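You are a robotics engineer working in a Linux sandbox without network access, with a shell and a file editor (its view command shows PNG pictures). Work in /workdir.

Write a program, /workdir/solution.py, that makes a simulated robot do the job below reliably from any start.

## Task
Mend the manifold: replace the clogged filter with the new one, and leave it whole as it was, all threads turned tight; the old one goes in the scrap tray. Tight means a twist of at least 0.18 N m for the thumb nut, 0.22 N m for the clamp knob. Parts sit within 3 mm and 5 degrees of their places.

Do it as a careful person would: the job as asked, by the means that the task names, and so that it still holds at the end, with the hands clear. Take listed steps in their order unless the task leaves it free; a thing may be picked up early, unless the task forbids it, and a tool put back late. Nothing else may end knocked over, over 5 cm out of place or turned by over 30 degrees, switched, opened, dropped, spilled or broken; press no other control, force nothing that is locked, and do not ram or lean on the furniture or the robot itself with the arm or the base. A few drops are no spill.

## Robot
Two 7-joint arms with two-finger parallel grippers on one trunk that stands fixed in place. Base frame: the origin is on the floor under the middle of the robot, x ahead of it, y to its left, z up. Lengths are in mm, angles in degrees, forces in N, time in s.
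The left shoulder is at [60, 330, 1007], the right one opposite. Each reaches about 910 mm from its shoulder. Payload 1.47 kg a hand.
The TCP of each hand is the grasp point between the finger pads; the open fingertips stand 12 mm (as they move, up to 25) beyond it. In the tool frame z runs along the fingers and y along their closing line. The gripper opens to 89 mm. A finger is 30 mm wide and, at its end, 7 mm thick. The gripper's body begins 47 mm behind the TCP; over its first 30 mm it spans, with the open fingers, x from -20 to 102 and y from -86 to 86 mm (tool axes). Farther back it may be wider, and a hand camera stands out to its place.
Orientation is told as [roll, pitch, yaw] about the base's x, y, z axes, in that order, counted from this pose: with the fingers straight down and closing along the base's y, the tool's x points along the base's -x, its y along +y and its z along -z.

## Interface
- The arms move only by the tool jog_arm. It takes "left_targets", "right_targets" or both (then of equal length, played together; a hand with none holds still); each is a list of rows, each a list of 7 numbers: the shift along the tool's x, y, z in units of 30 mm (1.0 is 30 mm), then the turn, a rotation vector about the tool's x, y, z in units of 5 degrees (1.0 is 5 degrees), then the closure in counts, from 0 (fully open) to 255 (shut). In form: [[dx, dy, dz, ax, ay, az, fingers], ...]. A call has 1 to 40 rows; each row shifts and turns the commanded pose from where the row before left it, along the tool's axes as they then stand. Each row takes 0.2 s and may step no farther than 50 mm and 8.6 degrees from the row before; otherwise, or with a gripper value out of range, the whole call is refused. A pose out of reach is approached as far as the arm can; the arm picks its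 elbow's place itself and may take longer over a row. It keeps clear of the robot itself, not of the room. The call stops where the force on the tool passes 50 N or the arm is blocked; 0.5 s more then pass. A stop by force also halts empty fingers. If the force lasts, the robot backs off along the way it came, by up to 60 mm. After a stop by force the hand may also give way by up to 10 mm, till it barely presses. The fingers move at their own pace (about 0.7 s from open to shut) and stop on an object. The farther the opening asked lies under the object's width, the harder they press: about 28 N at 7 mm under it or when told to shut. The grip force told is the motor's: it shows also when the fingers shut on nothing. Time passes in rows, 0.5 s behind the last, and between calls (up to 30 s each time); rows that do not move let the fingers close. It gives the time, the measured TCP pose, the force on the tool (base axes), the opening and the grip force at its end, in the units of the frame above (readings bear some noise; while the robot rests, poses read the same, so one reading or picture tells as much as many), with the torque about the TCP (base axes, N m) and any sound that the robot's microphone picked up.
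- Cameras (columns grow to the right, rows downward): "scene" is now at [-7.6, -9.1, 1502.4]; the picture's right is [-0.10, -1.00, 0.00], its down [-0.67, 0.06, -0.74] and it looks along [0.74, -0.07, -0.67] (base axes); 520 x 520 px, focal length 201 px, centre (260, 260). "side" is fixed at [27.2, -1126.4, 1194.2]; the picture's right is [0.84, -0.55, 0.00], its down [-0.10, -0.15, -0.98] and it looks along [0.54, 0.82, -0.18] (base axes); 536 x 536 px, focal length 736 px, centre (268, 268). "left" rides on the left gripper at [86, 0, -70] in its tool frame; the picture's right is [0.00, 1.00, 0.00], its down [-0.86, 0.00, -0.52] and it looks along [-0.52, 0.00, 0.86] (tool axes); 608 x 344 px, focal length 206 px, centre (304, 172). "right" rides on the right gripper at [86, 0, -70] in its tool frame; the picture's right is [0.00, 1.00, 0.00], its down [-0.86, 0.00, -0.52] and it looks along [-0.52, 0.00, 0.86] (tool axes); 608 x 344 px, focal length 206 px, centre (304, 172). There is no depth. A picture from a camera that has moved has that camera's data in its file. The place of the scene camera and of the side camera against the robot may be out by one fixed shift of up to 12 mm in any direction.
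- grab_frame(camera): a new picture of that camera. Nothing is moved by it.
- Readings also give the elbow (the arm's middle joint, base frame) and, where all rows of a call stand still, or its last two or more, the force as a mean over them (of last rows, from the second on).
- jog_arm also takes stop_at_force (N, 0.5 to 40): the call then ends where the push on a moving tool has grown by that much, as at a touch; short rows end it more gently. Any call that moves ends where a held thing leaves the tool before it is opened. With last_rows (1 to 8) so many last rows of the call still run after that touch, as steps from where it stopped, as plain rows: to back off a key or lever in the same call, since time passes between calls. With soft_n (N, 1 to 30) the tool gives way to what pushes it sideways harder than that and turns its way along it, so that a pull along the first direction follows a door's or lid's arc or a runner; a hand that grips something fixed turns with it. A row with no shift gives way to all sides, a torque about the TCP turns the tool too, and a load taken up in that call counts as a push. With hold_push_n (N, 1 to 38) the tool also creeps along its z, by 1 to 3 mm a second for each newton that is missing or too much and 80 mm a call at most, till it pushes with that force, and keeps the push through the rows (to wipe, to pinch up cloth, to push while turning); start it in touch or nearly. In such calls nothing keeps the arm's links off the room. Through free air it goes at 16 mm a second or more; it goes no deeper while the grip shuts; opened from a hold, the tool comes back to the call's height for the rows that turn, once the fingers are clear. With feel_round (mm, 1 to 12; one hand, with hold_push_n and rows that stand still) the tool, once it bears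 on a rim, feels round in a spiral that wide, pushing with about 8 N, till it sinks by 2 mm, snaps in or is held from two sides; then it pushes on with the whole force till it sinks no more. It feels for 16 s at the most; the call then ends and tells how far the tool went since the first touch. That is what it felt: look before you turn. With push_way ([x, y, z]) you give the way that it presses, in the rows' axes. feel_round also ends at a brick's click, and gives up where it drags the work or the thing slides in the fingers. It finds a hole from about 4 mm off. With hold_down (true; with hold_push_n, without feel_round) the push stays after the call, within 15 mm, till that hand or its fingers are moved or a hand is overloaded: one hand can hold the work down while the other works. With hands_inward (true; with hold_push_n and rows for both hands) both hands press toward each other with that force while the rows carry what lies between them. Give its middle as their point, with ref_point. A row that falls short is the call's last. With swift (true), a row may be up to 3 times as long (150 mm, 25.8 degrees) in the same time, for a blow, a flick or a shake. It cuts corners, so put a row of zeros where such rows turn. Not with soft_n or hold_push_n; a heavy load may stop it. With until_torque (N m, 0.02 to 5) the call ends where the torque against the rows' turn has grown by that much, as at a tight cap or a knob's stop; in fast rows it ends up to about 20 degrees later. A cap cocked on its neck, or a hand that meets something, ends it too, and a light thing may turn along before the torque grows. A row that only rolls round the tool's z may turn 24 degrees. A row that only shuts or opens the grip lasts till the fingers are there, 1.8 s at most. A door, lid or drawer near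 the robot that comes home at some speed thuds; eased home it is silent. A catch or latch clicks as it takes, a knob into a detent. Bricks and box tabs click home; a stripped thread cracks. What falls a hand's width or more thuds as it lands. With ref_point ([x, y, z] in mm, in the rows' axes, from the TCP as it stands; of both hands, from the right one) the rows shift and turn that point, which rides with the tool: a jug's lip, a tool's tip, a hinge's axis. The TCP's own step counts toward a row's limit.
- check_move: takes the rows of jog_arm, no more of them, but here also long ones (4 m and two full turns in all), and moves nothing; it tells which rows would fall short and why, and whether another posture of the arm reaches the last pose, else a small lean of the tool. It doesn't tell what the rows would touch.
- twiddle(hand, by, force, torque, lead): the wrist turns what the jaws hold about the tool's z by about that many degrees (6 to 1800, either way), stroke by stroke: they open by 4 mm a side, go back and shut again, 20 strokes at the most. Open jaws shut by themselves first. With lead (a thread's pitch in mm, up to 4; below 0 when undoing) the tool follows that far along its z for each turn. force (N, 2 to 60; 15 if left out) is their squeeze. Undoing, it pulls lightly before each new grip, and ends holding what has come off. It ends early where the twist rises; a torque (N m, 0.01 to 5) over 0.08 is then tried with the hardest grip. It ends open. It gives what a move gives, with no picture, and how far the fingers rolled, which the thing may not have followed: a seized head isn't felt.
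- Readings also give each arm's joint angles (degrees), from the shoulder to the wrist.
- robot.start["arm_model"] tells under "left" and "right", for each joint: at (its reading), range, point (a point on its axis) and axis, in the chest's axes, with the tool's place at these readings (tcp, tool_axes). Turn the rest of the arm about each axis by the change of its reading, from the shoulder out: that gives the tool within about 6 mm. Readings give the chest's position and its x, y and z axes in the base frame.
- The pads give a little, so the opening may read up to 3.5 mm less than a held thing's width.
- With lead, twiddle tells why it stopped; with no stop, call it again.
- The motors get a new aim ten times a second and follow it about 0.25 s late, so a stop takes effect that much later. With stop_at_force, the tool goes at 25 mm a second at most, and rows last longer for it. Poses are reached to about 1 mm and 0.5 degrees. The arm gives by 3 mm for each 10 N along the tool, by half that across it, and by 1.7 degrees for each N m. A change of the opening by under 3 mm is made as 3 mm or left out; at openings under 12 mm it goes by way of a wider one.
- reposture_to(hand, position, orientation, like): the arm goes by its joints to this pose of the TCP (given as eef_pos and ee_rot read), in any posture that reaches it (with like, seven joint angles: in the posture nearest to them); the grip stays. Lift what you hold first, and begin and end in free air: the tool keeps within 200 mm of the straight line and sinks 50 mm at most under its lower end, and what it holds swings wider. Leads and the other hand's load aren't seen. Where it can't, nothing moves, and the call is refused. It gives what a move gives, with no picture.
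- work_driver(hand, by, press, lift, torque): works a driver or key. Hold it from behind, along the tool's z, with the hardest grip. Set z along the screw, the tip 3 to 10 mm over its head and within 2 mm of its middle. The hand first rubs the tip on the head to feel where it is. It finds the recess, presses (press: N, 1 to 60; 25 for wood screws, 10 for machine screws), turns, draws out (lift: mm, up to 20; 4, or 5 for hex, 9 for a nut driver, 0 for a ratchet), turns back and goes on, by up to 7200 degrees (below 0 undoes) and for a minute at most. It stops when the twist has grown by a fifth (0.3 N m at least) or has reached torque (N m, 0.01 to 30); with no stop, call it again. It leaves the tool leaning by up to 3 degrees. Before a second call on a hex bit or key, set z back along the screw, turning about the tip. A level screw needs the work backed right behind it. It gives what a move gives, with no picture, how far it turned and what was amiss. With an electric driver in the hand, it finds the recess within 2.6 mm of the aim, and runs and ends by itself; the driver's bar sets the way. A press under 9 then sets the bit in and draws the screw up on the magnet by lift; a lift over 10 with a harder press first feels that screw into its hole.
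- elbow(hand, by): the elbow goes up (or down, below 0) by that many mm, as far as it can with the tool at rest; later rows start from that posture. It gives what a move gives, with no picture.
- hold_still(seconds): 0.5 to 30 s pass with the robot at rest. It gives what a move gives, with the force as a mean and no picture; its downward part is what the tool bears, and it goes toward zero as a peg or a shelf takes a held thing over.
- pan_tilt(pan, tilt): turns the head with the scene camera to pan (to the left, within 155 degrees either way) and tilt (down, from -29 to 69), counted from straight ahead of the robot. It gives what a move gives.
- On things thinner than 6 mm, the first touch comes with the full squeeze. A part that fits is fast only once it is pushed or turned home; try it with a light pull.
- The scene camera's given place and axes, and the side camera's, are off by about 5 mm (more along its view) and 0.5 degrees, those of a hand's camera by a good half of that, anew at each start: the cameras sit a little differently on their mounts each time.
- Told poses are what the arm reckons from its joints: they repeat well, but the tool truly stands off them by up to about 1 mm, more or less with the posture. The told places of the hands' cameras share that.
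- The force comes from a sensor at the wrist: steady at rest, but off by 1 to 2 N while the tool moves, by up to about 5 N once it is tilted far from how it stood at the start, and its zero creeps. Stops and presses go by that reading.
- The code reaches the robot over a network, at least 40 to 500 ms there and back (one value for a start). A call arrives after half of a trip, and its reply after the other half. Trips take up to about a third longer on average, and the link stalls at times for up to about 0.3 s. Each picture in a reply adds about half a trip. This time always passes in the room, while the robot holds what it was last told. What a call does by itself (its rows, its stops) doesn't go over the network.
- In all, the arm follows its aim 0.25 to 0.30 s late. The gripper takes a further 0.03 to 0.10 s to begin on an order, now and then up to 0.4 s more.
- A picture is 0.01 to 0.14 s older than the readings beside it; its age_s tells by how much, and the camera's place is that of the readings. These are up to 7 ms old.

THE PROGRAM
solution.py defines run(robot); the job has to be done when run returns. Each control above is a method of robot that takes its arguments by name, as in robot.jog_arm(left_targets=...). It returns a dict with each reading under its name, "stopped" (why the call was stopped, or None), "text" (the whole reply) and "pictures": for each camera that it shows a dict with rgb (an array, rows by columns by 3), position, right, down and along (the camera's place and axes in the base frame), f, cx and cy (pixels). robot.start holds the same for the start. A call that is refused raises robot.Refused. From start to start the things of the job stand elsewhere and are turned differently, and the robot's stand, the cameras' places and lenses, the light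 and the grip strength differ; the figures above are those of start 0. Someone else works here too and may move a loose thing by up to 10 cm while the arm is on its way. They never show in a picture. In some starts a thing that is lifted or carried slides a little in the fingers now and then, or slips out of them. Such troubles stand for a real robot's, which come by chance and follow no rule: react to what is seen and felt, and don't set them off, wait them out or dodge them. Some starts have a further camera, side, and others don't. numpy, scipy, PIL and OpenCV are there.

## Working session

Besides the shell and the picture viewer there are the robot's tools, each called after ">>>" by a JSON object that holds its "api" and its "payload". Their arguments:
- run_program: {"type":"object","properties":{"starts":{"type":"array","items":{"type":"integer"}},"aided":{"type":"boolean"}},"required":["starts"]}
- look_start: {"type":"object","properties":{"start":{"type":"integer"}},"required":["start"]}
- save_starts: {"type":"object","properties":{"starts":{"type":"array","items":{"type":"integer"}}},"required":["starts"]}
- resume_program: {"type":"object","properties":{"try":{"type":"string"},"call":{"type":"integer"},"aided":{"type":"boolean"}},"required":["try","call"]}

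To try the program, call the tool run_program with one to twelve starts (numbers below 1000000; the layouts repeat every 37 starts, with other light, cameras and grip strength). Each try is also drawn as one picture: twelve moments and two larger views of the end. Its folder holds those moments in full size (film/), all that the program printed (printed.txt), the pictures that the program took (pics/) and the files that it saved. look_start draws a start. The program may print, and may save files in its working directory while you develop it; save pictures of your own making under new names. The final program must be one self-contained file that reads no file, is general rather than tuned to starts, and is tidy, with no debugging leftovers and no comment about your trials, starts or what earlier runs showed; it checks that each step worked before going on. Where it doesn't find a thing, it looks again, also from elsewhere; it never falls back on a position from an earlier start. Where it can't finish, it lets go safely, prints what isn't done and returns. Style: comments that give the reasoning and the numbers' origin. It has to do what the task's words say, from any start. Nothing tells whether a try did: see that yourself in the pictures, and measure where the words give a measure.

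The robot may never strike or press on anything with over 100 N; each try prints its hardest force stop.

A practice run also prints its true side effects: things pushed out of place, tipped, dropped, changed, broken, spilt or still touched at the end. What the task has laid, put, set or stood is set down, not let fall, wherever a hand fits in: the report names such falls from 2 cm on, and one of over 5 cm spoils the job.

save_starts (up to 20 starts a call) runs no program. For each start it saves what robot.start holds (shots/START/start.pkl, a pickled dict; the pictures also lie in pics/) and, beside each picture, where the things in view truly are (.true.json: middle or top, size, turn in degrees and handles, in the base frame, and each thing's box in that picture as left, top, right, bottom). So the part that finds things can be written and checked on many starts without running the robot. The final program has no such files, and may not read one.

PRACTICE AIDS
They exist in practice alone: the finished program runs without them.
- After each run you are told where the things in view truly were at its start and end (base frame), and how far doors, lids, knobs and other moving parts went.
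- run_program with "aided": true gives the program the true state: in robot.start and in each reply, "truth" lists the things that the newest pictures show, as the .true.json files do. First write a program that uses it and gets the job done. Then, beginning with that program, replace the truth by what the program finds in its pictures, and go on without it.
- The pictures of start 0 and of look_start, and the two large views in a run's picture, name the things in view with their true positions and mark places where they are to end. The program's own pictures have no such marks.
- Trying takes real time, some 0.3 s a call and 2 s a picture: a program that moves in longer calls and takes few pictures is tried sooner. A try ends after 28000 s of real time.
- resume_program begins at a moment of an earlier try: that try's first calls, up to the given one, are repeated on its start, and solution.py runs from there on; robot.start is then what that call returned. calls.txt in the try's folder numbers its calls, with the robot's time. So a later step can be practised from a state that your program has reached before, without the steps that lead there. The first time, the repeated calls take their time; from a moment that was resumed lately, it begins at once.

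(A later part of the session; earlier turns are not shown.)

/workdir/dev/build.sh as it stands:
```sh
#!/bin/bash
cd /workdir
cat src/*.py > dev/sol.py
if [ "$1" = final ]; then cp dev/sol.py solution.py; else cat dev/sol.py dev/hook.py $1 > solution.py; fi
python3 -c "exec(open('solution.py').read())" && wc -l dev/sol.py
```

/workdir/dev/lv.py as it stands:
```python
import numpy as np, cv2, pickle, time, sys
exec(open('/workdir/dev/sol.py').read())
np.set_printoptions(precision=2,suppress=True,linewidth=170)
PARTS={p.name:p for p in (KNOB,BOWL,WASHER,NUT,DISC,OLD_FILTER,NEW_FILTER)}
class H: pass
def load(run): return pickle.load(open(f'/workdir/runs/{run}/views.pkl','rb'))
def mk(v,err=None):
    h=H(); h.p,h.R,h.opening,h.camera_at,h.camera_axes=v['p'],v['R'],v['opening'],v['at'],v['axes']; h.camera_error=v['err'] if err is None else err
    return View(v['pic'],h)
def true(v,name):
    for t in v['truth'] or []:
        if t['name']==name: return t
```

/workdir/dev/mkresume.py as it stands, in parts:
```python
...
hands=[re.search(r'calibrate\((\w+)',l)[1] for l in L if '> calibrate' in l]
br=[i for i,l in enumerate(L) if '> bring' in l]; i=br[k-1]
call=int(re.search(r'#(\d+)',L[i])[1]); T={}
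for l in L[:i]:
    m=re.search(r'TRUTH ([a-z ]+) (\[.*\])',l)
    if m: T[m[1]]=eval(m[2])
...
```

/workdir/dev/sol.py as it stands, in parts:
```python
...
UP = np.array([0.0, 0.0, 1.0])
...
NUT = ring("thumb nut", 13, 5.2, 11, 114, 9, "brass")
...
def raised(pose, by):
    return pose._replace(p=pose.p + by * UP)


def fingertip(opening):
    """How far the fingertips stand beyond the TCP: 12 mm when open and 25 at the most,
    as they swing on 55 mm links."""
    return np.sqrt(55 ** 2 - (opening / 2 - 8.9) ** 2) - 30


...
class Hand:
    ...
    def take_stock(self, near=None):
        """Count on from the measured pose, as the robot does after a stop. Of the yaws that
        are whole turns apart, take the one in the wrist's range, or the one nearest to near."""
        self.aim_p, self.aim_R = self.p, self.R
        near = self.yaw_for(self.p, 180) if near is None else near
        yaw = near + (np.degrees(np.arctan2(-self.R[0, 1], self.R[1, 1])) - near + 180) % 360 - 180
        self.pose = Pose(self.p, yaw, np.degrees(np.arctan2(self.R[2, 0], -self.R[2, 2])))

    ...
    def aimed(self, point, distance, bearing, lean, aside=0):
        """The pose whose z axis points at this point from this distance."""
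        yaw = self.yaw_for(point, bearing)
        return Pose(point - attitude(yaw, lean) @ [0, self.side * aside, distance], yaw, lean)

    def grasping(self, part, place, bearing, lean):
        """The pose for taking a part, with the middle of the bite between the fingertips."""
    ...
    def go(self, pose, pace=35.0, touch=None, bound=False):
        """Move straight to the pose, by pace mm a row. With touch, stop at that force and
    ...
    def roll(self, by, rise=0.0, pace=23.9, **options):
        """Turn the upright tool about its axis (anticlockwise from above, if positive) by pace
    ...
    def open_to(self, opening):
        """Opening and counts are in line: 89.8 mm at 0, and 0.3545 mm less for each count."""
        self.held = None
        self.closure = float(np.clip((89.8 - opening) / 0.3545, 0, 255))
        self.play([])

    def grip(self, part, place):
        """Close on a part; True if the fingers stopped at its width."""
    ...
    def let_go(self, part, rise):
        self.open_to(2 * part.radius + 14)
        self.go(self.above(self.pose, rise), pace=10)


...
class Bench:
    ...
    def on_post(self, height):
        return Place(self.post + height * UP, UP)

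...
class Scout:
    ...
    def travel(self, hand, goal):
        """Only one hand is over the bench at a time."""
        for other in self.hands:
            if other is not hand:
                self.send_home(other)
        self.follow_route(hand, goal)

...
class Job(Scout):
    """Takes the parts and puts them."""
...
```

```bash
cd /workdir; cat src/f_job.py; cat dev/hook.py
```

```text
# ---------------------------------------------------------------------------------------
# The job

STROKE = 270            # one stroke of the wrist ...
ADVANCE = 0.75          # ... moves a part this far: the threads are right-handed, 1 mm a turn
# What proves a thread tight, as (so many readings, so far over the twist asked for). The wrist
# reads to 0.03 N m, so one reading needs a wide margin; weak fingers slip before they get there.
PROOFS = ((1, 0.11), (6, 0.05), (20, 0.0))
CARRY = 40              # parts travel just above the tray's rim, where a slip does little harm
# Rings of sideways offsets to try when a part catches on the post. The bores have 0.4 mm of
# play and the post's ends are chamfered, so rings 0.8 mm apart leave no gaps.
SEARCH = [[np.zeros(3)]] * 2 + [[0.8 * n * heading(angle) for angle in np.arange(0, 360, 60 / n)]
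                                for n in (1, 2, 3)]


class Job(Scout):
    """Takes the parts and puts them."""

    def __init__(self, robot):
        super().__init__(robot)
        self.missed = []                # grasps that have failed on the present part
        self.seen_when_taken = None

    # Which grips suit a purpose

    def suits_post(self, part, hand, lean):
        """Threads need an upright tool, and so do flat parts, which have no wall to lean on."""
        steepest = LEANS[-1] if part.height > 30 else 0
        return (hand is self.main and -1 < lean < steepest + 1 and hand.can_lift(
            part, self.bench.on_post(part.seat).foot, lean, ROD_TOP + 10 - part.seat))

    def suits_tray(self, part, hand, lean):
        return -1 < lean < LEANS[-1] + 1 and hand.can_lift(part, self.bench.tray, lean, 110)

    # Taking

    def best_grasp(self, part, suits, opening):
        """The best way to take a loose part, as (hand, bearing, lean, the part's place)."""
        place = self.bench.loose[part]
        ends = [place]
        if is_reversible(part) and not stands(place):
            ends.append(Place(place.foot + part.height * place.axis, -place.axis))
        best, least = None, np.inf
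        for hand, lean, bearing, place in product(self.hands, range(LEAST_LEAN, MOST_LEAN, 10), BEARINGS, ends):
            grasp = hand.grasping(part, place, bearing, lean)
            axis = place.axis @ attitude(grasp.yaw, lean)
            # The fingers must close across the part's axis, to within 15 degrees.
            if abs(axis[1]) > 0.26 or not (hand.reaches(grasp) and hand.reaches(raised(grasp, 50))):
                continue
            tilt, lean_to_put = way_to_put(part, upright_at(axis))
            # In order of weight: room for the fingers, getting the part upright, a grip that
            # need not be changed, one that has not failed yet, and an easy posture.
            cost = (3 * tilt + 120 * (not suits(part, hand, upright_at(axis)))
                    + 80 * sum(other is hand and sweep(grasp, pose) < 50 for other, pose in self.missed)
                    + (lean ** 2 + lean_to_put ** 2) / 60 + abs(bearing - 180) / 30
                    + apart(hand.shoulder, grasp.p) / 200)
            if cost < least:
                room = self.bench.working_room(hand, grasp, opening, part)
                cost += 25 * max(6 - room, 0) + max(15 - room, 0)
            if cost < least:
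                best, least = (hand, bearing, lean, place), cost
        if best is None:
            raise Trouble(f"the {part.name} is out of reach")
        return best

    def measure(self, hand, part, bearing, lean):
        """The exact place of a part that stands on the bench, or None if it is not there.

        A picture tells precisely where a part is across the view, but less so along it. So
        take two from close by, a quarter turn apart, and trust each where it is good."""
        last = self.bench.loose[part]
        sideways = sorted(BEARINGS, key=lambda other: abs(abs(other - bearing) - 90))[:8]
        weights, weighted = np.zeros((2, 2)), np.zeros(2)
        for bearings, leans in ((sideways, LEANS), ([bearing], [lean])):
            view = self.view_of([hand], last.foot + part.height * UP, 36 + abs(lean) / 2, bearings, leans)
            if view:
                likeness, place = match(view, part, last, 8)
                if likeness < SEEN:
                    return None
                across = unit(np.cross(UP, last.foot - view.eye))[:2]
                weight = np.outer(across, across) + 0.05 * np.eye(2)
                weights, weighted = weights + weight, weighted + weight @ place.foot[:2]
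        if weights.any():
            self.bench.note(part, Place(np.append(np.linalg.solve(weights, weighted), last.foot[2]), UP))
        return self.bench.loose[part]

    def pick(self, part, suits):
        """Take a loose part, with a grip that suits if there is one; gives the hand, or None."""
        bench, opening = self.bench, 2 * part.radius + 20
        hand, bearing, lean, place = self.best_grasp(part, suits, opening)
        self.missed.append((hand, hand.grasping(part, place, bearing, lean)))
        hand.open_to(opening)
        stood = bench.is_stood(part)
        place = self.measure(hand, part, bearing, lean) if stood else place
        if place is None:
            return None
        grasp = hand.grasping(part, place, bearing, lean)
        above = bench.clear_above(hand, hand.above(grasp, 8 + (part.bite if stood else 2 * part.radius)), 6)
        self.travel(hand, above)
        if hand.go(raised(grasp, 5), pace=3, touch=6):
            # A fallen part's height is known to 3 mm only, so feel for what it lies on.
            if not hand.go(raised(grasp, 0 if stood else -3), pace=0.8, touch=3):
                hand.go(raised(hand.pose, fingertip(2 * part.radius) - fingertip(opening) + 0.5))
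                place = place._replace(foot=place.foot + (hand.p[2] - grasp.p[2]) * UP)
            if hand.grip(part, place):
                self.missed.pop()
                return self.lift(hand)
        hand.open_to(opening)
        hand.go(above)
        return None

    def take_off(self, part, suits):
        """Take the top part off the post; gives the hand, or None."""
        hand, place = self.main, self.bench.place_of(part)
        leans = [lean for lean in LEANS if self.suits_post(part, hand, lean)]
        if not leans:
            raise Trouble("the manifold is out of reach")
        lean = min(leans, key=lambda lean: not suits(part, hand, lean))
        grasp = hand.grasping(part, place, 180 - STROKE / 2 * hand.side * (part in TIGHT), lean)
        above = hand.above(grasp, self.rise_over_post(part, lean))
        self.travel(hand, above)
        hand.open_to(2 * part.radius + 14)
        if (hand.go(raised(grasp, 2), pace=4, touch=6) and hand.go(grasp)
                and (self.unscrew(hand, part) if part in TIGHT else hand.grip(part, place))):
            return self.lift(hand)
        hand.open_to(2 * part.radius + 14)
        hand.go(above)
        return None

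    def rise_over_post(self, part, lean):
        """From the grasp of a part on the post to 8 mm above everything there."""
        return max(ROD_TOP - self.bench.stack[part] - part.height, 0) + part.bite + 8 + lean / 3

    def lift(self, hand):
        """Raise the part that has just been gripped off the bench, or off the post."""
        part, place = hand.held.part, hand.held_place()
        self.bench.forget(part)
        self.seen_when_taken = self.seen_in_hand(hand.look())
        threaded = apart(middle(part, place), self.bench.post) < part.radius + 5
        rise = self.bench.level + (ROD_TOP + 12 if threaded else CARRY) - lowest(part, place)
        if not hand.go(hand.above(hand.pose, max(rise, 15)), pace=5, touch=15):
            raise Mishap(f"the {part.name} is caught")
        self.check_grip(hand)
        return hand

    def seen_in_hand(self, view):
        """How far above its reckoned place the held part shows; not a number if it does not."""
        place = view.hand.held_place()
        likeness, seen = match(view, view.hand.held.part, place, 12, place.axis[None])
        return (seen.foot - place.foot) @ place.axis if likeness > 0.3 else np.nan

    def check_grip(self, hand):
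        """Look whether the part has slid down in the fingers, and allow for that."""
        view = hand.look()
        slide = self.seen_in_hand(view) - self.seen_when_taken
        if abs(slide) > 1.5:            # two pictures of an unmoved part agree to about 1 mm
            hand.held = hand.held._replace(foot=hand.held.foot + slide * attitude(0, hand.held.lean)[2])
        self.notice(view)
        return view

    # Threads

    def comes_up(self, hand, unloaded):
        """Pull lightly at the held part; True if it follows, else the pull is let off again."""
        low = hand.pose._replace(p=np.append(hand.pose.p[:2], hand.p[2]))
        # The arm gives 3 mm to 10 N, so a part on its thread holds 4 mm back with about 10 N.
        hand.go(raised(low, 4), bound=True)
        if hand.p[2] - low.p[2] > 2 and unloaded - hand.force[2] < 3:
            return True
        hand.go(low, bound=True)
        return False

    def unscrew(self, hand, part):
        """Undo a thread stroke by stroke; True with the part free in the hand."""
        start, first = hand.pose, self.bench.stack[part]
        for stroke in range(int(3 * THREAD / ADVANCE)):
            height = max(min(first + ADVANCE * stroke, landing(part) + 1), first)
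            hand.go(raised(start, height - first))
            unloaded = hand.force[2]
            if not hand.grip(part, self.bench.on_post(height)):
                return False
            hand.roll(STROKE, ADVANCE)
            if height > landing(part) - 2 and self.comes_up(hand, unloaded):
                return True
            hand.open_to(2 * part.radius + 12)
            hand.roll(-STROKE)
        raise Trouble(f"the {part.name} does not come off its thread")

    def screw_tight(self, hand, part):
        """Run the held part down its thread and tighten it; False if the thread does not take."""
        first, unloaded, zero = hand.pose.yaw, hand.force[2], hand.twist
        twists, small_steps = [0], 0
        for stroke in range(int(2 * THREAD / ADVANCE)):
            sunk = min(ADVANCE * (stroke + 1), THREAD)
            # The first strokes press 1 mm (3 N) ahead so that the thread takes. The last go at
            # 40 degrees a second, and so overrun a stop by 10 degrees, or about 0.07 N m.
            sink, pace = ADVANCE + (stroke < 2), 23.9 if sunk < THREAD - 1 else 8
            while (left := hand.pose.yaw - first + STROKE) > 1 and len(twists) < 200:
                if small_steps:
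                    free = hand.roll(-min(left, 3 if twists[-1] < 0.2 else 1.5))
                else:
                    free = hand.roll(-left, -sink * left / STROKE, pace, until_torque=0.1)
                twists.append(hand.twist - zero)
                if any(sum(twist > TIGHT[part] + margin for twist in twists) >= count
                       for count, margin in PROOFS):
                    return True
                small_steps = 3 if not free or twists[-1] > 0.06 else max(small_steps - 1, 0)
            if stroke == 1 and self.comes_up(hand, unloaded):
                return False
            hand.open_to(2 * part.radius + 12)
            hand.roll(first - hand.pose.yaw)
            place = self.bench.on_post(landing(part) - sunk)
            hand.go(hand.grasping(part, place, 180, 0)._replace(yaw=first))
            unloaded, zero = hand.force[2], hand.twist
            if not hand.grip(part, place):
                raise Dropped(hand, part, place)
        raise Trouble(f"the {part.name} does not come tight")

    # Putting

    def carry(self, hand, goal):
        """Carry the held part to the goal. It has to be high only next to the post, so on
        its way to or from there it passes a low point just clear of the manifold."""
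        post = self.bench.post
        for near, far in ((hand.pose, goal), (goal, hand.pose)):
            if apart(near.p, post) < 40 and apart(far.p, post) > 140:
                spot = post + min(apart(far.p, post), 160) * unit((far.p - post) * [1, 1, 0])
                low = raised(hand.touching_down(spot, near.yaw, near.lean), CARRY)
                if hand.reaches(low):
                    self.travel(hand, self.bench.clear_above(hand, low, 10))
        self.travel(hand, goal)

    def pose_to_put(self, hand, spot, lean, yaw):
        """The pose, nearest to this yaw, in which the held part has room to come down on the
        spot; None if that is out of reach."""
        yaws = sorted((hand.yaw_for(spot, bearing) for bearing in BEARINGS), key=lambda other: abs(other - yaw))
        poses = (hand.touching_down(spot, other, lean) for other in yaws)
        return max((pose for pose in poses if hand.reaches(pose) and hand.reaches(raised(pose, 60))),
                   key=lambda pose: min(self.bench.working_room(hand, pose, hand.opening + 20, None), 15),
                   default=None)

    def free_spot(self, hand, suits):
        """Where and in which pose to put the held part, so that a grip that suits can take it."""
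        part = hand.held.part
        tilt, lean = way_to_put(part, hand.held.lean)
        # A part that takes another turn to stand is laid near the shoulder and in line with
        # it, where the wrist can lean farthest.
        pull = 3 if tilt else 0.5
        for spot in self.bench.free_spots(part, lambda spots: apart(spots, hand.p)
                                          + pull * apart(spots, hand.shoulder)):
            if hand.can_lift(part, spot, lean, 60) and any(
                    other.can_lift(part, spot, way, 120) and suits(part, other, way)
                    for other, way in product(self.hands, LEANS)):
                pose = self.pose_to_put(hand, spot, lean, hand.yaw_for(spot, 180) if tilt else hand.pose.yaw)
                if pose:
                    return spot, pose
        raise Trouble(f"there is no room to put the {part.name} down")

    def set_down(self, hand, spot):
        """Let the held part down on the spot; True if it touched within 7 mm of that level."""
        start, pose = hand.pose, hand.touching_down(spot, hand.pose.yaw, hand.pose.lean)
        if (hand.go(raised(pose, 7), pace=5, touch=6)
                and not hand.go(raised(pose, -7), pace=0.8, touch=3)):
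            self.leave(hand, hand.held.part, hand.held_place())
            return True
        hand.go(start, pace=10)
        self.check_grip(hand)
        return False

    def leave(self, hand, part, place):
        """Open the fingers and rise from a part that was last held at this place."""
        self.bench.presume(part, place)
        hand.let_go(part, part.bite + 25)

    def release(self, hand):
        """Let the held part straight down onto whatever is under it, and leave it there."""
        hand.take_stock()
        height = lowest(hand.held.part, hand.held_place()) - self.bench.level
        hand.go(raised(hand.pose, -height - 15), pace=2, touch=4, bound=True)
        self.leave(hand, hand.held.part, hand.held_place())

    def park(self, hand, suits):
        """Put the held part on the bench; True if it is then seen standing there."""
        part = hand.held.part
        for _ in range(4):
            spot, pose = self.free_spot(hand, suits)
            self.carry(hand, self.bench.clear_above(hand, raised(pose, CARRY), 10))
            self.check_grip(hand)
            if self.bench.gap(spot[None]) > part.radius + 10 and self.set_down(hand, spot):
                return part in self.notice(hand.look())
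        raise Mishap(f"could not stand the {part.name} on the bench")

    def put_in_tray(self, hand):
        """Stand the held part in the tray, after looking whether that has been moved."""
        bench, part, height = self.bench, hand.held.part, CARRY + 3
        for _ in range(5):
            pose = self.pose_to_put(hand, bench.tray, hand.held.lean, hand.pose.yaw)
            if pose is None:
                return False
            self.carry(hand, hand.above(pose, height))
            xs, ys = (np.arange(-240, 240, 3.0) + c for c in bench.tray[:2])
            tray = find_tray([self.check_grip(hand)], xs, ys, bench.level)
            if tray is None:
                height += 60            # look again from higher up
                continue
            moved, bench.tray, height = apart(tray, bench.tray), tray, CARRY + 3
            # The tray leaves the fingers 25 mm to spare each way.
            if moved < 15 and self.set_down(hand, np.append(hand.held_place().foot[:2], tray[2])):
                return self.find(hand.look(), part, 60) and bench.in_tray(part)
        return False

    def thread_on(self, hand, yaw):
        """Feel the held part down the post; True once it is seated, or screwed tight."""
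        bench, part, height = self.bench, hand.held.part, ROD_TOP + 3
        for offsets in SEARCH:
            self.check_grip(hand)
            for offset in offsets:
                hand.go(hand.carrying(bench.on_post(height).foot + offset, yaw))
                hand.go(hand.carrying(bench.on_post(landing(part) - 6).foot + offset, yaw),
                        pace=1.0 if height - landing(part) < 60 else 1.5, touch=5, bound=True)
                height = hand.held_place().foot[2] - bench.level
                if height < landing(part) + 2 and (part not in TIGHT or self.screw_tight(hand, part)):
                    return True
                height += 2.5
                hand.go(raised(hand.pose, 2.5), bound=True)
        return False

    def put_on_post(self, hand):
        """Bring the held part onto the post; True if it is then seen on its seat."""
        bench, part = self.bench, hand.held.part
        yaw = hand.yaw_for(bench.post, 180 + STROKE / 2 * hand.side * (part in TIGHT))
        self.carry(hand, hand.carrying(bench.on_post(ROD_TOP + 15).foot, yaw))
        if not self.thread_on(hand, yaw):
            self.lift(hand)
            return False
        bench.stack[part] = part.seat
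        hand.let_go(part, self.rise_over_post(part, hand.pose.lean))
        likeness, place = match(hand.look(), part, bench.place_of(part), 12, UP[None])
        if likeness < 0.45 or place.foot[2] > bench.level + part.seat + 3:
            self.locate(part)
        return bench.stack.get(part) == part.seat

    # The whole

    def bring(self, part, suits, put):
        """Take a part from wherever it is and put it; without put, stand it on the bench.
        Taken askew, or with a grip that does not suit, it is stood up and taken anew."""
        bench, lost, self.missed = self.bench, False, []
        for _ in range(12):
            try:
                if not lost and part in bench.loose:
                    lost = not self.sight(self.nearest(bench.loose[part].foot), part)
                if lost:
                    self.locate(part)
                    if put == self.put_in_tray and bench.in_tray(part):
                        return
                lost, exact = True, part in bench.stack or bench.is_stood(part)
                hand = self.take_off(part, suits) if part in bench.stack else self.pick(part, suits)
                if hand and put and exact and suits(part, hand, hand.held.lean) and put(hand):
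                    return
                if hand and hand.held and self.park(hand, suits):
                    if not put:
                        return
                    lost = False
            except Dropped as dropped:
                print(f"Note: {dropped}.")
                self.leave(dropped.hand, part, dropped.place)
            except Mishap as mishap:
                print(f"Note: {mishap}.")
                lost = True
                for hand in self.hands:
                    if hand.held:
                        self.release(hand)
        raise Trouble(f"could not handle the {part.name}")

    def steps(self):
        """The job's steps in their order, as (words, method, arguments)."""
        return [("find the things on the bench", self.survey, ()),
                *((f"take off the {part.name}", self.bring, (part, self.suits_post, None))
                  for part in COVERS),
                ("put the clogged filter in the scrap tray", self.bring,
                 (OLD_FILTER, self.suits_tray, self.put_in_tray)),
                *((f"fit the {part.name}", self.bring, (part, self.suits_post, self.put_on_post))
                  for part in (NEW_FILTER, *COVERS[::-1]))]

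    def withdraw(self, hand):
        """Put down whatever the hand still holds, and draw it clear of the bench."""
        if self.bench:
            if hand.held:
                self.release(hand)
            self.send_home(hand)


def run(robot):
    job = Job(robot)
    steps = job.steps()
    try:
        while steps:
            _, method, arguments = steps[0]
            method(*arguments)
            steps.pop(0)
    except (Trouble, robot.Refused) as trouble:
        print(f"Stopped: {trouble}.")
        print("Not done: " + "; ".join(words for words, _, _ in steps) + ".")
    for hand in job.hands:
        try:
            job.withdraw(hand)
        except (Trouble, robot.Refused) as trouble:
            print(f"The {hand.name} hand is not drawn back: {trouble}.")


# ======== development tracing ========
import pickle as _pk, traceback as _tb, time as _time
_T = {"t": 0.0, "truth": None, "stack": [], "n": 0, "known": {}}
_LOG, _VIEWS = [], []
def _fmt(x):
    if isinstance(x, Part): return x.name
    if isinstance(x, Hand): return x.name
    if isinstance(x, View): return f"view{x.index}"
    if isinstance(x, (float, np.floating)): return f"{x:.2f}"
    if isinstance(x, np.ndarray): return "[" + " ".join(f"{v:.2f}" for v in x.ravel()[:6]) + "]"
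    if isinstance(x, (tuple, list)): return "(" + ",".join(_fmt(v) for v in x[:6]) + ")"
    if callable(x): return "fn"
    return str(x)
def _log(s): _LOG.append(f"{_T['t']:7.1f} #{_T['n']:<4d}" + " " * len(_T["stack"]) + s)
class _Robot:
    def __init__(s, r): s.r = r; s.start = r.start; s.Refused = r.Refused
    def __getattr__(s, k):
        def call(**a):
            rep = getattr(s.r, k)(**a); _T["n"] += 1
            _T["t"] = rep.get("time_s", _T["t"])
            for _h in ("left", "right"): _T[_h] = rep.get(_h + "_finger_force")
            if k == "grab_frame":
                _T["pic"] = rep["pictures"][a["camera"]]; _T["truth"] = rep.get("truth")
                for t in rep.get("truth") or []:
                    c = np.array(t.get("centre", t.get("top"))); o = _T["known"].get(t["name"])
                    if o is None or np.abs(o[0] - c).max() > 0.5 or o[1] != t.get("tilt"): _log(f"  TRUTH {t['name']} {c.tolist()} tilt {t.get('tilt')}")
                    _T["known"][t["name"]] = c, t.get("tilt")
            if rep.get("stopped") and "as much as was asked" not in rep["stopped"] and "amount asked" not in rep["stopped"]: _log(f"  STOP {rep.get('stopped')}")
            for ln in rep.get("text", "").split("\n"):
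                if any(w in ln.lower() for w in ("sound", "heard", "thud", "crack", "click", "microph")): _log("  SOUND " + ln[:200])
            return rep
        return call
def _wrap(owner, name, after=None):
    f = getattr(owner, name)
    def g(*a, **k):
        head = name + "(" + ",".join([_fmt(x) for x in a if not isinstance(x, Job)] + [f"{q}={_fmt(v)}" for q, v in k.items()]) + ")"
        if owner is not Hand: _log("> " + head)
        _T["stack"].append(name + ":" + "/".join(x.name for x in a if isinstance(x, Part)))
        try: r = f(*a, **k)
        except Exception as e:
            _T["stack"].pop(); _log(f"! {head} {type(e).__name__} {e}"); raise
        _T["stack"].pop()
        extra = after(*a) if after else ""
        if owner is Hand or r is not None or extra: _log(("< " + name if owner is not Hand else head) + f" = {_fmt(r)} {extra}")
        return r
    setattr(owner, name, g)
def _state(h, *a): return f"err {_fmt(h.p - h.pose.p)} z {h.p[2]:.1f} yaw {h.pose.yaw:.0f} F {_fmt(h.force)} M {h.twist:.3f} w {h.opening} g {_T.get(h.name)}"
for _n in ("go", "roll", "grip"): _wrap(Hand, _n, _state)
for _n in [n for n in vars(Job) if not n.startswith("_") and n not in ("suits_post", "suits_tray", "rise_over_post", "pose_to_put", "steps", "seen_in_hand")]: _wrap(Job, _n)
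for _n in ("sight", "examine"): _wrap(Scout, _n)
_wrap(Scout, "locate", lambda j, p: f"{'stack' if p in j.bench.stack else 'loose'} middle {_fmt(middle(p, j.bench.place_of(p)))} axis {_fmt(j.bench.place_of(p).axis)}")
_wrap(Scout, "calibrate", lambda j, h: f"post {_fmt(j.bench.post)} cam {_fmt(h.camera_error)}")
_wrap(Scout, "survey", lambda j: f"post {_fmt(j.bench.post)} tray {_fmt(j.bench.tray)} leaflet {_fmt(j.bench.leaflet)} edge {_fmt(j.bench.edge)}")
_fit = fit
def fit(views, part, centre, span, level):
    _T["quiet"] = True
    try: r = _fit(views, part, centre, span, level)
    finally: _T["quiet"] = False
    _log(f"  fit {_fmt(views)} {part.name} from {_fmt(centre)}: {r[0]:.2f} middle {_fmt(middle(part, r[1]))} axis {_fmt(r[1].axis)}")
    return r
_init = View.__init__
def _vinit(s, picture, hand):
    _init(s, picture, hand); s.index = len(_VIEWS)
    _VIEWS.append(dict(pic=picture, p=hand.p, R=hand.R, hand=hand.name, opening=hand.opening, at=hand.camera_at, axes=hand.camera_axes, err=hand.camera_error.copy(),
                       truth=_T["truth"], stack=list(_T["stack"]), held=hand.held and (hand.held.part.name, hand.held.foot, hand.held.lean), t=_T["t"], call=_T["n"], matches=[],
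                       post=None if _T["job"].bench is None else _T["job"].bench.post.copy()))
    _log(f"view{s.index} {hand.name}")
View.__init__ = _vinit
_match = match
def match(view, part, place, span, directions=LEVEL):
    r = _match(view, part, place, span, directions)
    if _T.get("quiet"): return r
    _VIEWS[view.index]["matches"].append((part.name, tuple(place), span, directions, r[0], tuple(r[1])))
    if (r[0] > 0.45 and (span != 8 or _T["stack"][-1].split(":")[0] not in ("check_grip", "park") or np.linalg.norm(r[1].foot - place.foot) > 6)) or len(directions) == 1 or _T["stack"][-1].startswith("measure"): _log(f"  match view{view.index} {part.name} {r[0]:.2f} at {_fmt(r[1].foot)} axis {_fmt(r[1].axis)} moved {_fmt(r[1].foot - place.foot)}")
    return r
_jinit = Job.__init__
def _ji(s, robot): _T["job"] = s; _jinit(s, robot)
Job.__init__ = _ji
_run = run
def run(robot):
    t0 = _time.process_time()
    try: _run(_Robot(robot))
    except Exception: print(_tb.format_exc()[-900:])
    finally:
        open("trace.txt", "w").write("\n".join(_LOG) + "\n"); _pk.dump(_VIEWS, open("views.pkl", "wb"))
        print(f"t {_T['t']} calls {_T['n']} views {len(_VIEWS)} cpu {_time.process_time() - t0:.0f}")
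```

```bash
cd /workdir; ls; ls -d tries/* 2>/dev/null | tail -8; ls */020_start30 2>/dev/null; cat dev/mkresume.py; cat dev/exp_lib.py; cat /tmp/x1.py; echo ------; cat /tmp/x2.py; echo -----; cat /tmp/x3.py
```

```text
dev
pics
runs
shots
solution.py
src
src_v1
start0
calls.txt
film
film.png
pics
printed.txt
solution.py
trace.txt
views.pkl
"""mkresume.py run step_index [extra.py] -> solution.py that goes on from the start of that bring step; prints the call"""
import sys,re,subprocess
run,k=sys.argv[1],int(sys.argv[2])
L=open(f'/workdir/runs/{run}/trace.txt').read().split('\n')
nums=lambda s:[float(x) for x in re.findall(r'-?\d+\.\d+',s)]
cams=[nums(l.split('cam')[1]) for l in L if '< calibrate' in l]
sv=nums(next(l for l in L if '< survey' in l).split('=')[1])
hands=[re.search(r'calibrate\((\w+)',l)[1] for l in L if '> calibrate' in l]
br=[i for i,l in enumerate(L) if '> bring' in l]; i=br[k-1]
call=int(re.search(r'#(\d+)',L[i])[1]); T={}
for l in L[:i]:
    m=re.search(r'TRUTH ([a-z ]+) (\[.*\])',l)
    if m: T[m[1]]=eval(m[2])
extra=f'''
_steps = Job.steps
def _resume_init(s, robot):
    _T["job"] = s; _T["n"] = {call}
    st = dict(robot.start); st.setdefault("chest position", [0.1, 0.1, 1006.8])
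    pics = {{}}
    for c in ("left", "right"):
        r = robot.r.grab_frame(camera=c); pics[c] = r["pictures"][c]
        for q, v in r.items(): st.setdefault(q, v)
    st["pictures"] = pics; robot.start = st
    _jinit(s, robot)
    a = np.array({sv}); s.bench = b = Bench(a[:3], a[3:6], (a[6:9], a[9:12]), (a[12:15], a[15:18]))
    for n, e in zip({hands}, {cams}):
        h = next(h for h in s.hands if h.name == n); h.camera_error = np.array(e); h.take_stock()
        h.closure = float(np.clip((89.8 - h.opening) / 0.3545, 0, 255))
    s.main = next(h for h in s.hands if h.name == {hands[0]!r})
    T = {T}
    for p in (*COVERS, OLD_FILTER, NEW_FILTER):
        if p.name in T:
            c = np.array(T[p.name]); f = c - p.height / 2 * UP
            if apart(c, b.post) < 5: b.forget(p); b.stack[p] = p.seat
            else: b.note(p, Place(np.append(f[:2], b.level if f[2] < 742.5 else b.tray[2]), UP))
Job.__init__ = _resume_init
Job.steps = lambda s: _steps(s)[{k}:]
'''
if len(sys.argv)>3: extra+=open(sys.argv[3]).read()
open('/tmp/extra.py','w').write(extra); subprocess.run(['/workdir/dev/build.sh','/tmp/extra.py']); print('call',call,L[i])
class X:
    def __init__(s, robot): s.robot = robot; s.c = s.cnt(16.5)
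    def cnt(s, w): return (89.8 - w) / 0.3545
    def jog(s, rows, **k): return s.robot.jog_arm(right_targets=rows + [[0]*6+[s.c]], **k)
    def fingers(s, w): s.c = s.cnt(w); return s.jog([])
    def down(s, d, **k):
        n = int(abs(d) / 2 + 1); return s.jog([[0,0,d/30/n,0,0,0,s.c]]*n, **k)
    def roll(s, deg, pace, rise=None, **k):
        n = int(abs(deg) / pace + 0.999); rise = deg / 360 if rise is None else rise
        return s.jog([[0,0,-rise/30/n,0,0,-deg/5/n,s.c]]*n, **k)
    def yaw(s):
        T = {t["name"]: t for t in s.robot.grab_frame(camera="right")["truth"]}
        return "[" + " ".join(f"{n.split()[1][0]}{T[n]['yaw']:.0f}" for n in ("thumb nut", "end disc", "new filter") if n in T) + "]"
    def profile(s, n, step=-3, every=3):
        s.fingers(38); z = s.jog([])["right_moment"][2]; s.fingers(16.5); out = [s.yaw()]
        for i in range(n):
            r = s.roll(step, 3); out.append(f"{r['right_moment'][2]-z:.2f}" + (f" {s.yaw()}" if i % every == every - 1 else ""))
        print(" ".join(out))
Job.steps = lambda s: [x for x in _steps(s) if x[0] == "fit the thumb nut"]
------
def experiment(s):
    h, b = s.main, s.bench
    def yaws():
        T = {t["name"]: t for t in h.robot.grab_frame(camera=h.name)["truth"]}
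        return "[" + " ".join(f"{n.split()[1][0]}{T[n]['yaw']:.0f}" for n in ("thumb nut", "end disc", "new filter", "filter core") if n in T) + "]"
    def at_nut(bearing):
        h.open_to(40); g = h.grasping(NUT, b.on_post(NUT.seat), bearing, 0); s.travel(h, raised(g, 50)); h.go(g, pace=8); return g
    def loosen():
        at_nut(180 - 100 * h.side); h.grip(NUT, b.on_post(114)); h.roll(200, 0.55); h.let_go(NUT, 50)
    def tighten(tag):
        at_nut(180 + 135 * h.side); z = h.twist; h.grip(NUT, b.on_post(114)); h.roll(-225, -0.5, 8, until_torque=0.1); out = [tag, yaws()]
        for i in range(6): h.roll(-3); out.append("%.2f" % (h.twist - z))
        print(" ".join(out), yaws()); h.let_go(NUT, 50)
    def at_filter(turn, shift, lift=0):
        h = s.hands[0]; h.open_to(50); pt = b.post + 80 * UP
        far, near = h.aimed(pt, 75, 180, 55), h.aimed(pt, fingertip(28) - 12, 180, 55)
        s.travel(h, raised(far, 30)); h.go(far); h.go(near, pace=8); z = h.twist; h.open_to(19); out = []
        for k in (1, 2, 3):
            p = h.aimed(pt + np.array([*shift, lift]) * k / 3, fingertip(28) - 12, 180 + h.side * turn * k / 3, 55); h.go(p, bound=True); out.append(f"{h.twist - z:.2f}/{np.round(h.force, 1)}")
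        if lift: h.go(raised(p, -lift), bound=True)
        h.open_to(50); h.take_stock(); print("filter", h.opening, *out); h.go(far, pace=10)
    loosen(); at_filter(0, (0, 0)); tighten("gripped")
    loosen(); at_filter(15, (0, 0)); tighten("turned")
    loosen(); at_filter(0, (0.7, 0.5)); tighten("shifted")
Job.steps = lambda s: [("x", experiment, (s,))]
-----
def experiment(s):
    h, b = s.main, s.bench
    def yaws():
        T = {t["name"]: t for t in h.robot.grab_frame(camera=h.name)["truth"]}
        return "[" + " ".join(f"{n.split()[1][0]}{T[n]['yaw']:.0f}" for n in ("thumb nut", "end disc", "clogged filter", "filter core") if n in T) + "]"
    def at_nut(bearing):
        h.open_to(40); g = h.grasping(NUT, b.on_post(NUT.seat), bearing, 0); s.travel(h, raised(g, 50)); h.go(g, pace=8); return g
    def loosen():
        at_nut(180 - 100 * h.side); h.grip(NUT, b.on_post(114)); h.roll(200, 0.55); h.let_go(NUT, 50)
    def tighten(tag):
        at_nut(180 + 135 * h.side); z = h.twist; h.grip(NUT, b.on_post(114)); h.roll(-225, -0.5, 8, until_torque=0.1); out = [tag, yaws()]
        for i in range(6): h.roll(-3); out.append("%.2f" % (h.twist - z))
        print(" ".join(out), yaws()); h.let_go(NUT, 50)
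    def at_filter(turn, shift, lift=0):
        h = s.hands[0]; h.open_to(50); pt = b.post + 80 * UP
        far, near = h.aimed(pt, 75, 180, 55), h.aimed(pt, fingertip(28) - 12, 180, 55)
        s.travel(h, raised(far, 30)); h.go(far); h.go(near, pace=8); z = h.twist; h.open_to(19); out = []
        for k in (1, 2, 3):
            p = h.aimed(pt + np.array([*shift, lift]) * k / 3, fingertip(28) - 12, 180 + h.side * turn * k / 3, 55); h.go(p, bound=True); out.append(f"{h.twist - z:.2f}/{np.round(h.force, 1)}")
        if lift: h.go(raised(p, -lift), bound=True)
        h.open_to(50); h.take_stock(); print("filter", h.opening, *out); h.go(far, pace=10)
    loosen(); tighten("control")
    loosen(); at_filter(0, (0, 0)); tighten("gripped")
    loosen(); at_filter(12, (0, 0)); tighten("turned")
    loosen(); at_filter(0, (1.2, 0.8)); tighten("shifted")
Job.steps = lambda s: [("x", experiment, (s,))]
```

```bash
cd /workdir; cat dev/off.py; python3 dev/off.py 2>&1 | tail -30; cat dev/tw.py; python3 dev/tw.py 020 2>&1 | tail -30; cat runs/050*/printed.txt
```

```text
exec(open('/workdir/dev/lv.py').read())
import glob,os
for d in sorted(glob.glob('runs/020_*')+glob.glob('runs/016_start[012]*')):
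    V=load(os.path.basename(d)); out=[]; core=[]
    for v in V:
        t=true(v,'filter core')
        if t: core.append((v['stack'][0].split(':')[1][:3] if v['stack'] else '',int(t['yaw']),t['tilt'],*[int(c) for c in t['centre']]))
        if v['stack'] and v['stack'][-1].startswith('put_on_post') and v['stack'][0].split(':')[1] in('new filter','end disc'):
            p=PARTS[v['stack'][0].split(':')[1]]; view=mk(v)
            l,pl=match(view,p,Place(v['post']+p.seat*UP,UP),4)
            out.append(f"{p.name[4:8]} {l:.2f} {(pl.foot-v['post'])[:2]}")
    c=[core[0]]+[b for a,b in zip(core,core[1:]) if a[1:]!=b[1:]] if core else []
    print(d[5:],' | '.join(out),c)
016_start0 filt 0.67 [-0.29 -0.58] | disc 0.70 [-0.08  0.25] [('end', -90, 0, 690, -100, 818)]
016_start19 filt 0.84 [ 0.  -0.5] | disc 0.68 [ 0.17 -0.26] [('end', -90, 0, 690, -150, 818)]
016_start22 filt 0.68 [ 0.14 -0.43] | disc 0.72 [ 0.25 -0.17] [('end', -90, 0, 640, -150, 818)]
016_start23  [('end', -90, 0, 640, -50, 818)]
020_start23 filt 0.64 [ 0.44 -0.3 ] | disc 0.71 [ 0.   -0.51] [('end', -90, 0, 640, -50, 818)]
020_start24 filt 0.69 [0.46 0.3 ] | disc 0.74 [0.79 0.35] [('end', -90, 0, 640, -50, 818)]
020_start25 filt 0.67 [ 0.29 -0.15] | disc 0.68 [0.04 0.12] [('end', -90, 0, 640, -100, 818)]
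020_start26 filt 0.67 [0.88 0.44] | disc 0.73 [-0.21 -0.25] [('end', -90, 0, 640, -50, 818)]
020_start27 filt 0.91 [-1.39 -0.59] | disc 0.76 [0.24 0.24] [('end', -90, 0, 640, 0, 818), ('new', -86, 0, 639, 0, 818), ('new', -86, 0, 640, 0, 818)]
020_start28 filt 0.82 [-0.17 -0.61] | disc 0.77 [ 0.13 -0.88] [('end', -90, 0, 640, 0, 818), ('new', -83, 0, 640, -1, 818), ('new', -83, 0, 640, 0, 818)]
020_start29 filt 0.65 [0.44 0.68] | disc 0.66 [0.38 0.59] [('end', -90, 0, 690, -100, 818)]
020_start30 filt 0.67 [-0.97 -0.82] | disc 0.71 [-0.08 -0.46] [('end', -90, 0, 640, -100, 818), ('new', -85, 0, 640, -100, 818)]
020_start31 filt 0.68 [-0.15  0.15] | disc 0.78 [0.   0.38] [('end', -90, 0, 640, -50, 818)]
020_start32 filt 0.63 [0.3  0.15] | disc 0.68 [0.04 0.39] [('end', -90, 0, 640, -150, 818)]
020_start33 filt 0.66 [ 0.   -0.45] | disc 0.71 [0.26 0.39] [('end', -90, 0, 640, -100, 818)]
020_start35 filt 0.64 [ 0.73 -0.15] | disc 0.72 [0.04 0.5 ] [('end', -90, 0, 640, -50, 818)]
import sys,re,glob
for d in sorted(glob.glob(f'/workdir/runs/{sys.argv[1]}_*')):
    L=open(d+'/trace.txt').read().split('\n'); cur=None
    for l in L:
        if '> screw_tight' in l: cur=[l.split(',')[1][:-1],[],0,None,None]
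        elif cur:
            m=re.search(r'(roll|go|grip)\(\w+,(.*?)\) = .*yaw (-?\d+) F .* M (-?[\d.]+) w ([\d.]+) g ([\d.]+)',l)
            if m:
                yaw,M=float(m[3]),float(m[4])
                if m[1]=='go': cur[3]=M
                if m[1]=='roll' and m[2].startswith('-'):
                    cur[1].append(round(M-(cur[3] or 0),2)); cur[2]+=(cur[4]-yaw) if cur[4] is not None else 270; g=m[6]
                cur[4]=yaw
            if '< screw_tight' in l or '! screw_tight' in l:
                big=[x for x in cur[1] if x>0.05]
                print(d[-7:],cur[0][:9],l.split()[-1],'turn',cur[2],'g',g,'n',len(big),big[:4],'..',big[-6:]); cur=None
start23 thumb nut True turn 2145.0 g 27.0 n 14 [0.09, 0.14, 0.15, 0.11] .. [0.2, 0.23, 0.24, 0.22, 0.21, 0.3]
start23 clamp kno True turn 2185.0 g 26.9 n 13 [0.09, 0.12, 0.13, 0.12] .. [0.23, 0.16, 0.22, 0.27, 0.25, 0.37]
start24 thumb nut True turn 2145.0 g 26.3 n 13 [0.11, 0.13, 0.16, 0.11] .. [0.23, 0.25, 0.19, 0.26, 0.28, 0.31]
start24 clamp kno True turn 2186.0 g 27.0 n 15 [0.07, 0.1, 0.11, 0.11] .. [0.21, 0.27, 0.3, 0.31, 0.29, 0.35]
start25 thumb nut True turn 2144.0 g 26.6 n 11 [0.08, 0.13, 0.12, 0.14] .. [0.11, 0.17, 0.16, 0.16, 0.16, 0.31]
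start25 clamp kno True turn 2180.0 g 27.7 n 11 [0.1, 0.1, 0.1, 0.13] .. [0.15, 0.2, 0.12, 0.25, 0.24, 0.34]
start26 thumb nut True turn 2148.0 g 26.8 n 16 [0.12, 0.13, 0.17, 0.13] .. [0.24, 0.25, 0.24, 0.26, 0.27, 0.29]
start26 clamp kno True turn 2187.0 g 27.7 n 16 [0.11, 0.1, 0.1, 0.09] .. [0.27, 0.28, 0.28, 0.28, 0.28, 0.4]
start27 thumb nut True turn 2131.0 g 27.4 n 10 [0.08, 0.16, 0.2, 0.15] .. [0.22, 0.21, 0.24, 0.28, 0.29, 0.35]
start27 clamp kno fingers turn 270 g 27.0 n 0 [] .. []
start27 clamp kno True turn 2194.0 g 27.0 n 17 [0.09, 0.1, 0.12, 0.14] .. [0.19, 0.33, 0.28, 0.28, 0.32, 0.43]
start28 thumb nut True turn 2146.0 g 26.7 n 14 [0.14, 0.1, 0.14, 0.11] .. [0.22, 0.23, 0.26, 0.25, 0.25, 0.35]
start28 clamp kno True turn 2184.0 g 27.9 n 16 [0.08, 0.08, 0.08, 0.1] .. [0.27, 0.21, 0.3, 0.2, 0.29, 0.38]
start29 thumb nut True turn 2129.0 g 27.3 n 9 [0.09, 0.14, 0.19, 0.19] .. [0.19, 0.19, 0.21, 0.26, 0.24, 0.34]
start29 clamp kno True turn 2185.0 g 27.6 n 17 [0.07, 0.08, 0.11, 0.13] .. [0.18, 0.28, 0.27, 0.28, 0.29, 0.35]
start30 thumb nut True turn 2127.0 g 27.6 n 8 [0.11, 0.11, 0.13, 0.18] .. [0.13, 0.18, 0.18, 0.27, 0.25, 0.31]
start30 clamp kno True turn 2183.0 g 19.5 n 11 [0.08, 0.08, 0.11, 0.11] .. [0.15, 0.11, 0.18, 0.13, 0.25, 0.34]
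start31 thumb nut True turn 2401.0 g 24.1 n 80 [0.07, 0.06, 0.06, 0.07] .. [0.14, 0.11, 0.11, 0.11, 0.17, 0.3]
start31 clamp kno True turn 2186.0 g 21.8 n 13 [0.08, 0.08, 0.13, 0.14] .. [0.18, 0.24, 0.32, 0.32, 0.28, 0.38]
start32 thumb nut True turn 2152.0 g 27.3 n 20 [0.09, 0.1, 0.11, 0.19] .. [0.08, 0.17, 0.25, 0.25, 0.23, 0.31]
start32 clamp kno True turn 2185.0 g 27.5 n 15 [0.08, 0.09, 0.06, 0.1] .. [0.21, 0.3, 0.28, 0.25, 0.3, 0.36]
start33 thumb nut True turn 2267.0 g 26.4 n 37 [0.09, 0.09, 0.06, 0.09] .. [0.12, 0.08, 0.09, 0.18, 0.15, 0.31]
start33 clamp kno True turn 2187.0 g 27.1 n 17 [0.07, 0.1, 0.12, 0.11] .. [0.32, 0.33, 0.31, 0.26, 0.25, 0.43]
start35 thumb nut True turn 2144.0 g 26.4 n 10 [0.11, 0.15, 0.14, 0.1] .. [0.14, 0.19, 0.2, 0.16, 0.29, 0.33]
start35 clamp kno True turn 2186.0 g 27.3 n 15 [0.08, 0.07, 0.1, 0.12] .. [0.23, 0.19, 0.31, 0.32, 0.31, 0.34]
control [n-59 d-90 f-90] 0.07 0.04 0.05 0.05 0.05 0.12 [n-76 d-93 f-91]
filter 50.0 0.02/[0.  1.6 0. ] 0.01/[0.  1.8 0.1] 0.02/[0.1 1.8 0.1]
gripped [n-31 d-93 f-91] 0.09 0.11 0.17 0.12 0.13 0.10 [n-41 d-93 f-91]
filter 50.0 -0.01/[ 0.3  1.7 -0.3] -0.04/[ 0.4  1.6 -0.5] -0.06/[ 0.6  1.8 -0.7]
turned [n-34 d-82 f-79] 0.10 0.08 0.16 0.14 0.19 0.23 [n-45 d-82 f-79]
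filter 49.6 0.00/[ 0.2  1.6 -0.4] 0.01/[ 0.3  1.5 -0.3] 0.00/[ 0.3  1.5 -0.5]
shifted [n-29 d-83 f-79] 0.08 0.11 0.14 0.18 0.14 0.10 [n-39 d-83 f-79]
t 512.2 calls 281 views 0 cpu 1
```

```bash
cd /workdir; cat start0/pics/000_scene.true.json 2>/dev/null | head -80; ls start0/pics; ls shots | head -50
```

```text
000_left.json
000_left.png
000_right.json
000_right.png
000_scene.json
000_scene.png
000_side.json
000_side.png
0
1
10
11
12
13
14
15
16
17
18
19
2
20
21
22
23
24
25
26
27
28
29
3
30
31
32
33
34
35
36
4
5
6
7
8
9
```

```bash
cd /workdir; cat > /tmp/x4.py <<'EOF'
def experiment(s):
    h, b = s.main, s.bench
    def yaws(h):
        T = {t["name"]: t for t in h.robot.grab_frame(camera=h.name)["truth"]}
        return "[" + " ".join(f"{n.split()[1][0]}{T[n]['yaw']:.0f}" for n in ("thumb nut", "end disc", "new filter", "filter core") if n in T) + "]"
    def at_part(height, width, turns):
        h = s.hands[0]; h.open_to(width + 22); pt = b.post + height * UP
        far, near = h.aimed(pt, 75, 180, 55), h.aimed(pt, fingertip(width) - 12, 180, 55)
        s.travel(h, raised(far, 30)); h.go(far); h.go(near, pace=8); z = h.twist; h.open_to(width - 9); out = [yaws(h)]
        for k in turns:
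            p = h.aimed(pt, fingertip(width) - 12, 180 + h.side * k, 55); h.go(p, bound=True); out.append(f"{k}:{h.twist - z:.2f}{yaws(h)}")
        h.open_to(width + 22); h.take_stock(); print(*out); h.go(far, pace=10)
    at_part(80, 28, (-3, -6, -9, -12, -15, -18, -21, -15, -9, -3, 0))
Job.steps = lambda s: [("x", experiment, (s,))]
EOF
python3 dev/mkresume.py 020_start30 10 /tmp/x4.py
```

```text
1471 dev/sol.py
call 416   786.7 #416 > bring(filter bowl,fn,fn)
```

>>> {"api": "resume_program", "payload": {"try": "020_start30", "call": 416, "aided": true}}

```text
start 30: the program ran to its end; ended at 826 s after 35 calls; force stops 0; side effects: none; picture: runs/051_start30/film.png
truly, at the start (base frame, mm): bowl seal middle [640.0, -100.0, 782.0], turned -90.0 degrees; new filter middle [661.0, -277.0, 770.0], turned -11.0 degrees; filter bowl middle [640.0, -100.0, 831.0], turned -90.0 degrees; fiber washer middle [640.0, -100.0, 880.0], turned -90.0 degrees; clamp knob middle [640.0, -100.0, 894.0], turned -90.0 degrees; scrap top [722.0, 234.0, 744.0], turned -99.0 degrees
truly, at the end (base frame, mm): bowl seal middle [640.0, -100.0, 782.0], turned -90.0 degrees; new filter middle [639.0, -100.0, 818.0], turned 7.0 degrees; end disc middle [640.0, -100.0, 851.0], turned -75.0 degrees; filter bowl middle [581.0, -400.0, 787.0], turned -89.0 degrees; fiber washer middle [750.0, -209.0, 742.0], turned -69.0 degrees; thumb nut middle [640.0, -100.0, 859.0], turned -33.0 degrees; clamp knob middle [580.0, 39.0, 752.0], turned 179.0 degrees; clogged filter middle [721.0, 238.0, 774.0], turned -96.0 degrees; scrap top [722.0, 234.0, 744.0], turned -99.0 degrees; scrap tray middle [722.0, 234.0, 755.0], turned -99.0 degrees
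[n-33 d-75 f7] -3:0.40[n-33 d-75 f7] -6:0.42[n-33 d-75 f7] -9:0.46[n-33 d-75 f7] -12:0.55[n-33 d-75 f7] -15:0.52[n-33 d-75 f7] -18:0.41[n-33 d-75 f7] -21:0.28[n-33 d-75 f7] -15:-0.21[n-33 d-75 f7] -9:-0.18[n-33 d-75 f7] -3:-0.21[n-33 d-75 f7] 0:-0.40[n-33 d-75 f7]
t 825.7 calls 449 views 0 cpu 0
```

```bash
cd /workdir; cat > /tmp/x4.py <<'EOF'
def experiment(s):
    h, b = s.main, s.bench
    def yaws(h):
        T = {t["name"]: t for t in h.robot.grab_frame(camera=h.name)["truth"]}
        return "[" + " ".join(f"{n.split()[1][0]}{T[n]['yaw']:.0f}" for n in ("thumb nut", "end disc", "new filter", "filter core") if n in T) + "]"
    def at_part(height, width, turns):
        h = s.hands[0]; h.open_to(width + 22); pt = b.post + height * UP
        far, near = h.aimed(pt, 75, 180, 55), h.aimed(pt, fingertip(width) - 12, 180, 55)
        s.travel(h, raised(far, 30)); h.go(far); h.go(near, pace=8); z = h.twist; h.open_to(width - 9); out = [yaws(h), "%.2f" % (h.twist - z)]
        for k in turns:
            p = h.aimed(pt, fingertip(width) - 12, 180 + h.side * k, 55); h.go(p, bound=True); out.append(f"{k}:{h.twist - z:.2f}")
        out.append(yaws(h))
        h.open_to(width + 22); h.take_stock(); print(*out); h.go(far, pace=10)
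    def at_nut(bearing):
        h.open_to(40); g = h.grasping(NUT, b.on_post(NUT.seat), bearing, 0); s.travel(h, raised(g, 50)); h.go(g, pace=8); return g
    def loosen(n):
        at_nut(180); z = h.twist; h.grip(NUT, b.on_post(114)); out = []
        for i in range(n): h.roll(2); out.append("%.2f" % (h.twist - z))
        print("loosen", *out); h.let_go(NUT, 50)
    for i in range(6):
        loosen(4); at_part(80, 28, (-2, -4, -2, 0, 2, 0))
Job.steps = lambda s: [("x", experiment, (s,))]
EOF
python3 dev/mkresume.py 020_start30 10 /tmp/x4.py
```

```text
1471 dev/sol.py
call 416   786.7 #416 > bring(filter bowl,fn,fn)
```

>>> {"api": "resume_program", "payload": {"try": "020_start30", "call": 416, "aided": true}}

```text
start 30: the program ran to its end; ended at 1067 s after 172 calls; force stops 0; side effects: none; picture: runs/052_start30/film.png
truly, at the start (base frame, mm): bowl seal middle [640.0, -100.0, 782.0], turned -90.0 degrees; new filter middle [661.0, -277.0, 770.0], turned -11.0 degrees; filter bowl middle [640.0, -100.0, 831.0], turned -90.0 degrees; fiber washer middle [640.0, -100.0, 880.0], turned -90.0 degrees; clamp knob middle [640.0, -100.0, 894.0], turned -90.0 degrees; scrap top [722.0, 234.0, 744.0], turned -99.0 degrees
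truly, at the end (base frame, mm): bowl seal middle [640.0, -100.0, 782.0], turned -90.0 degrees; new filter middle [640.0, -100.0, 818.0], turned 9.0 degrees; end disc middle [640.0, -100.0, 851.0], turned -72.0 degrees; filter bowl middle [581.0, -400.0, 787.0], turned -89.0 degrees; fiber washer middle [750.0, -209.0, 742.0], turned -69.0 degrees; thumb nut middle [640.0, -100.0, 860.0], turned 16.0 degrees; clamp knob middle [580.0, 39.0, 752.0], turned 179.0 degrees; clogged filter middle [721.0, 238.0, 774.0], turned -96.0 degrees; scrap top [722.0, 234.0, 744.0], turned -99.0 degrees; scrap tray middle [722.0, 234.0, 755.0], turned -99.0 degrees
loosen -0.21 -0.10 -0.16 -0.17
[n-26 d-75 f7] -0.11 -2:0.38 -4:0.35 -2:-0.35 0:-0.42 2:-0.39 0:0.26 [n-26 d-75 f7]
loosen -0.12 -0.13 -0.11 -0.10
[n-18 d-75 f7] -0.11 -2:0.35 -4:0.41 -2:-0.34 0:-0.41 2:-0.42 0:0.29 [n-17 d-74 f8]
loosen -0.05 -0.04 -0.04 -0.04
[n-9 d-74 f8] -0.14 -2:0.23 -4:0.29 -2:-0.26 0:-0.26 2:-0.22 0:0.18 [n-8 d-73 f9]
loosen -0.04 -0.04 -0.03 -0.03
[n-1 d-73 f9] 0.10 -2:0.11 -4:0.15 -2:-0.09 0:-0.07 2:-0.03 0:0.03 [n0 d-73 f9]
loosen -0.01 -0.01 -0.01 -0.02
[n8 d-73 f9] -0.01 -2:0.02 -4:0.05 -2:0.03 0:0.02 2:0.00 0:0.01 [n8 d-73 f9]
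loosen -0.01 -0.01 -0.01 -0.01
[n16 d-73 f9] -0.02 -2:0.00 -4:0.00 -2:-0.01 0:-0.02 2:-0.03 0:-0.01 [n16 d-72 f9]
t 1066.6 calls 586 views 0 cpu 1
```

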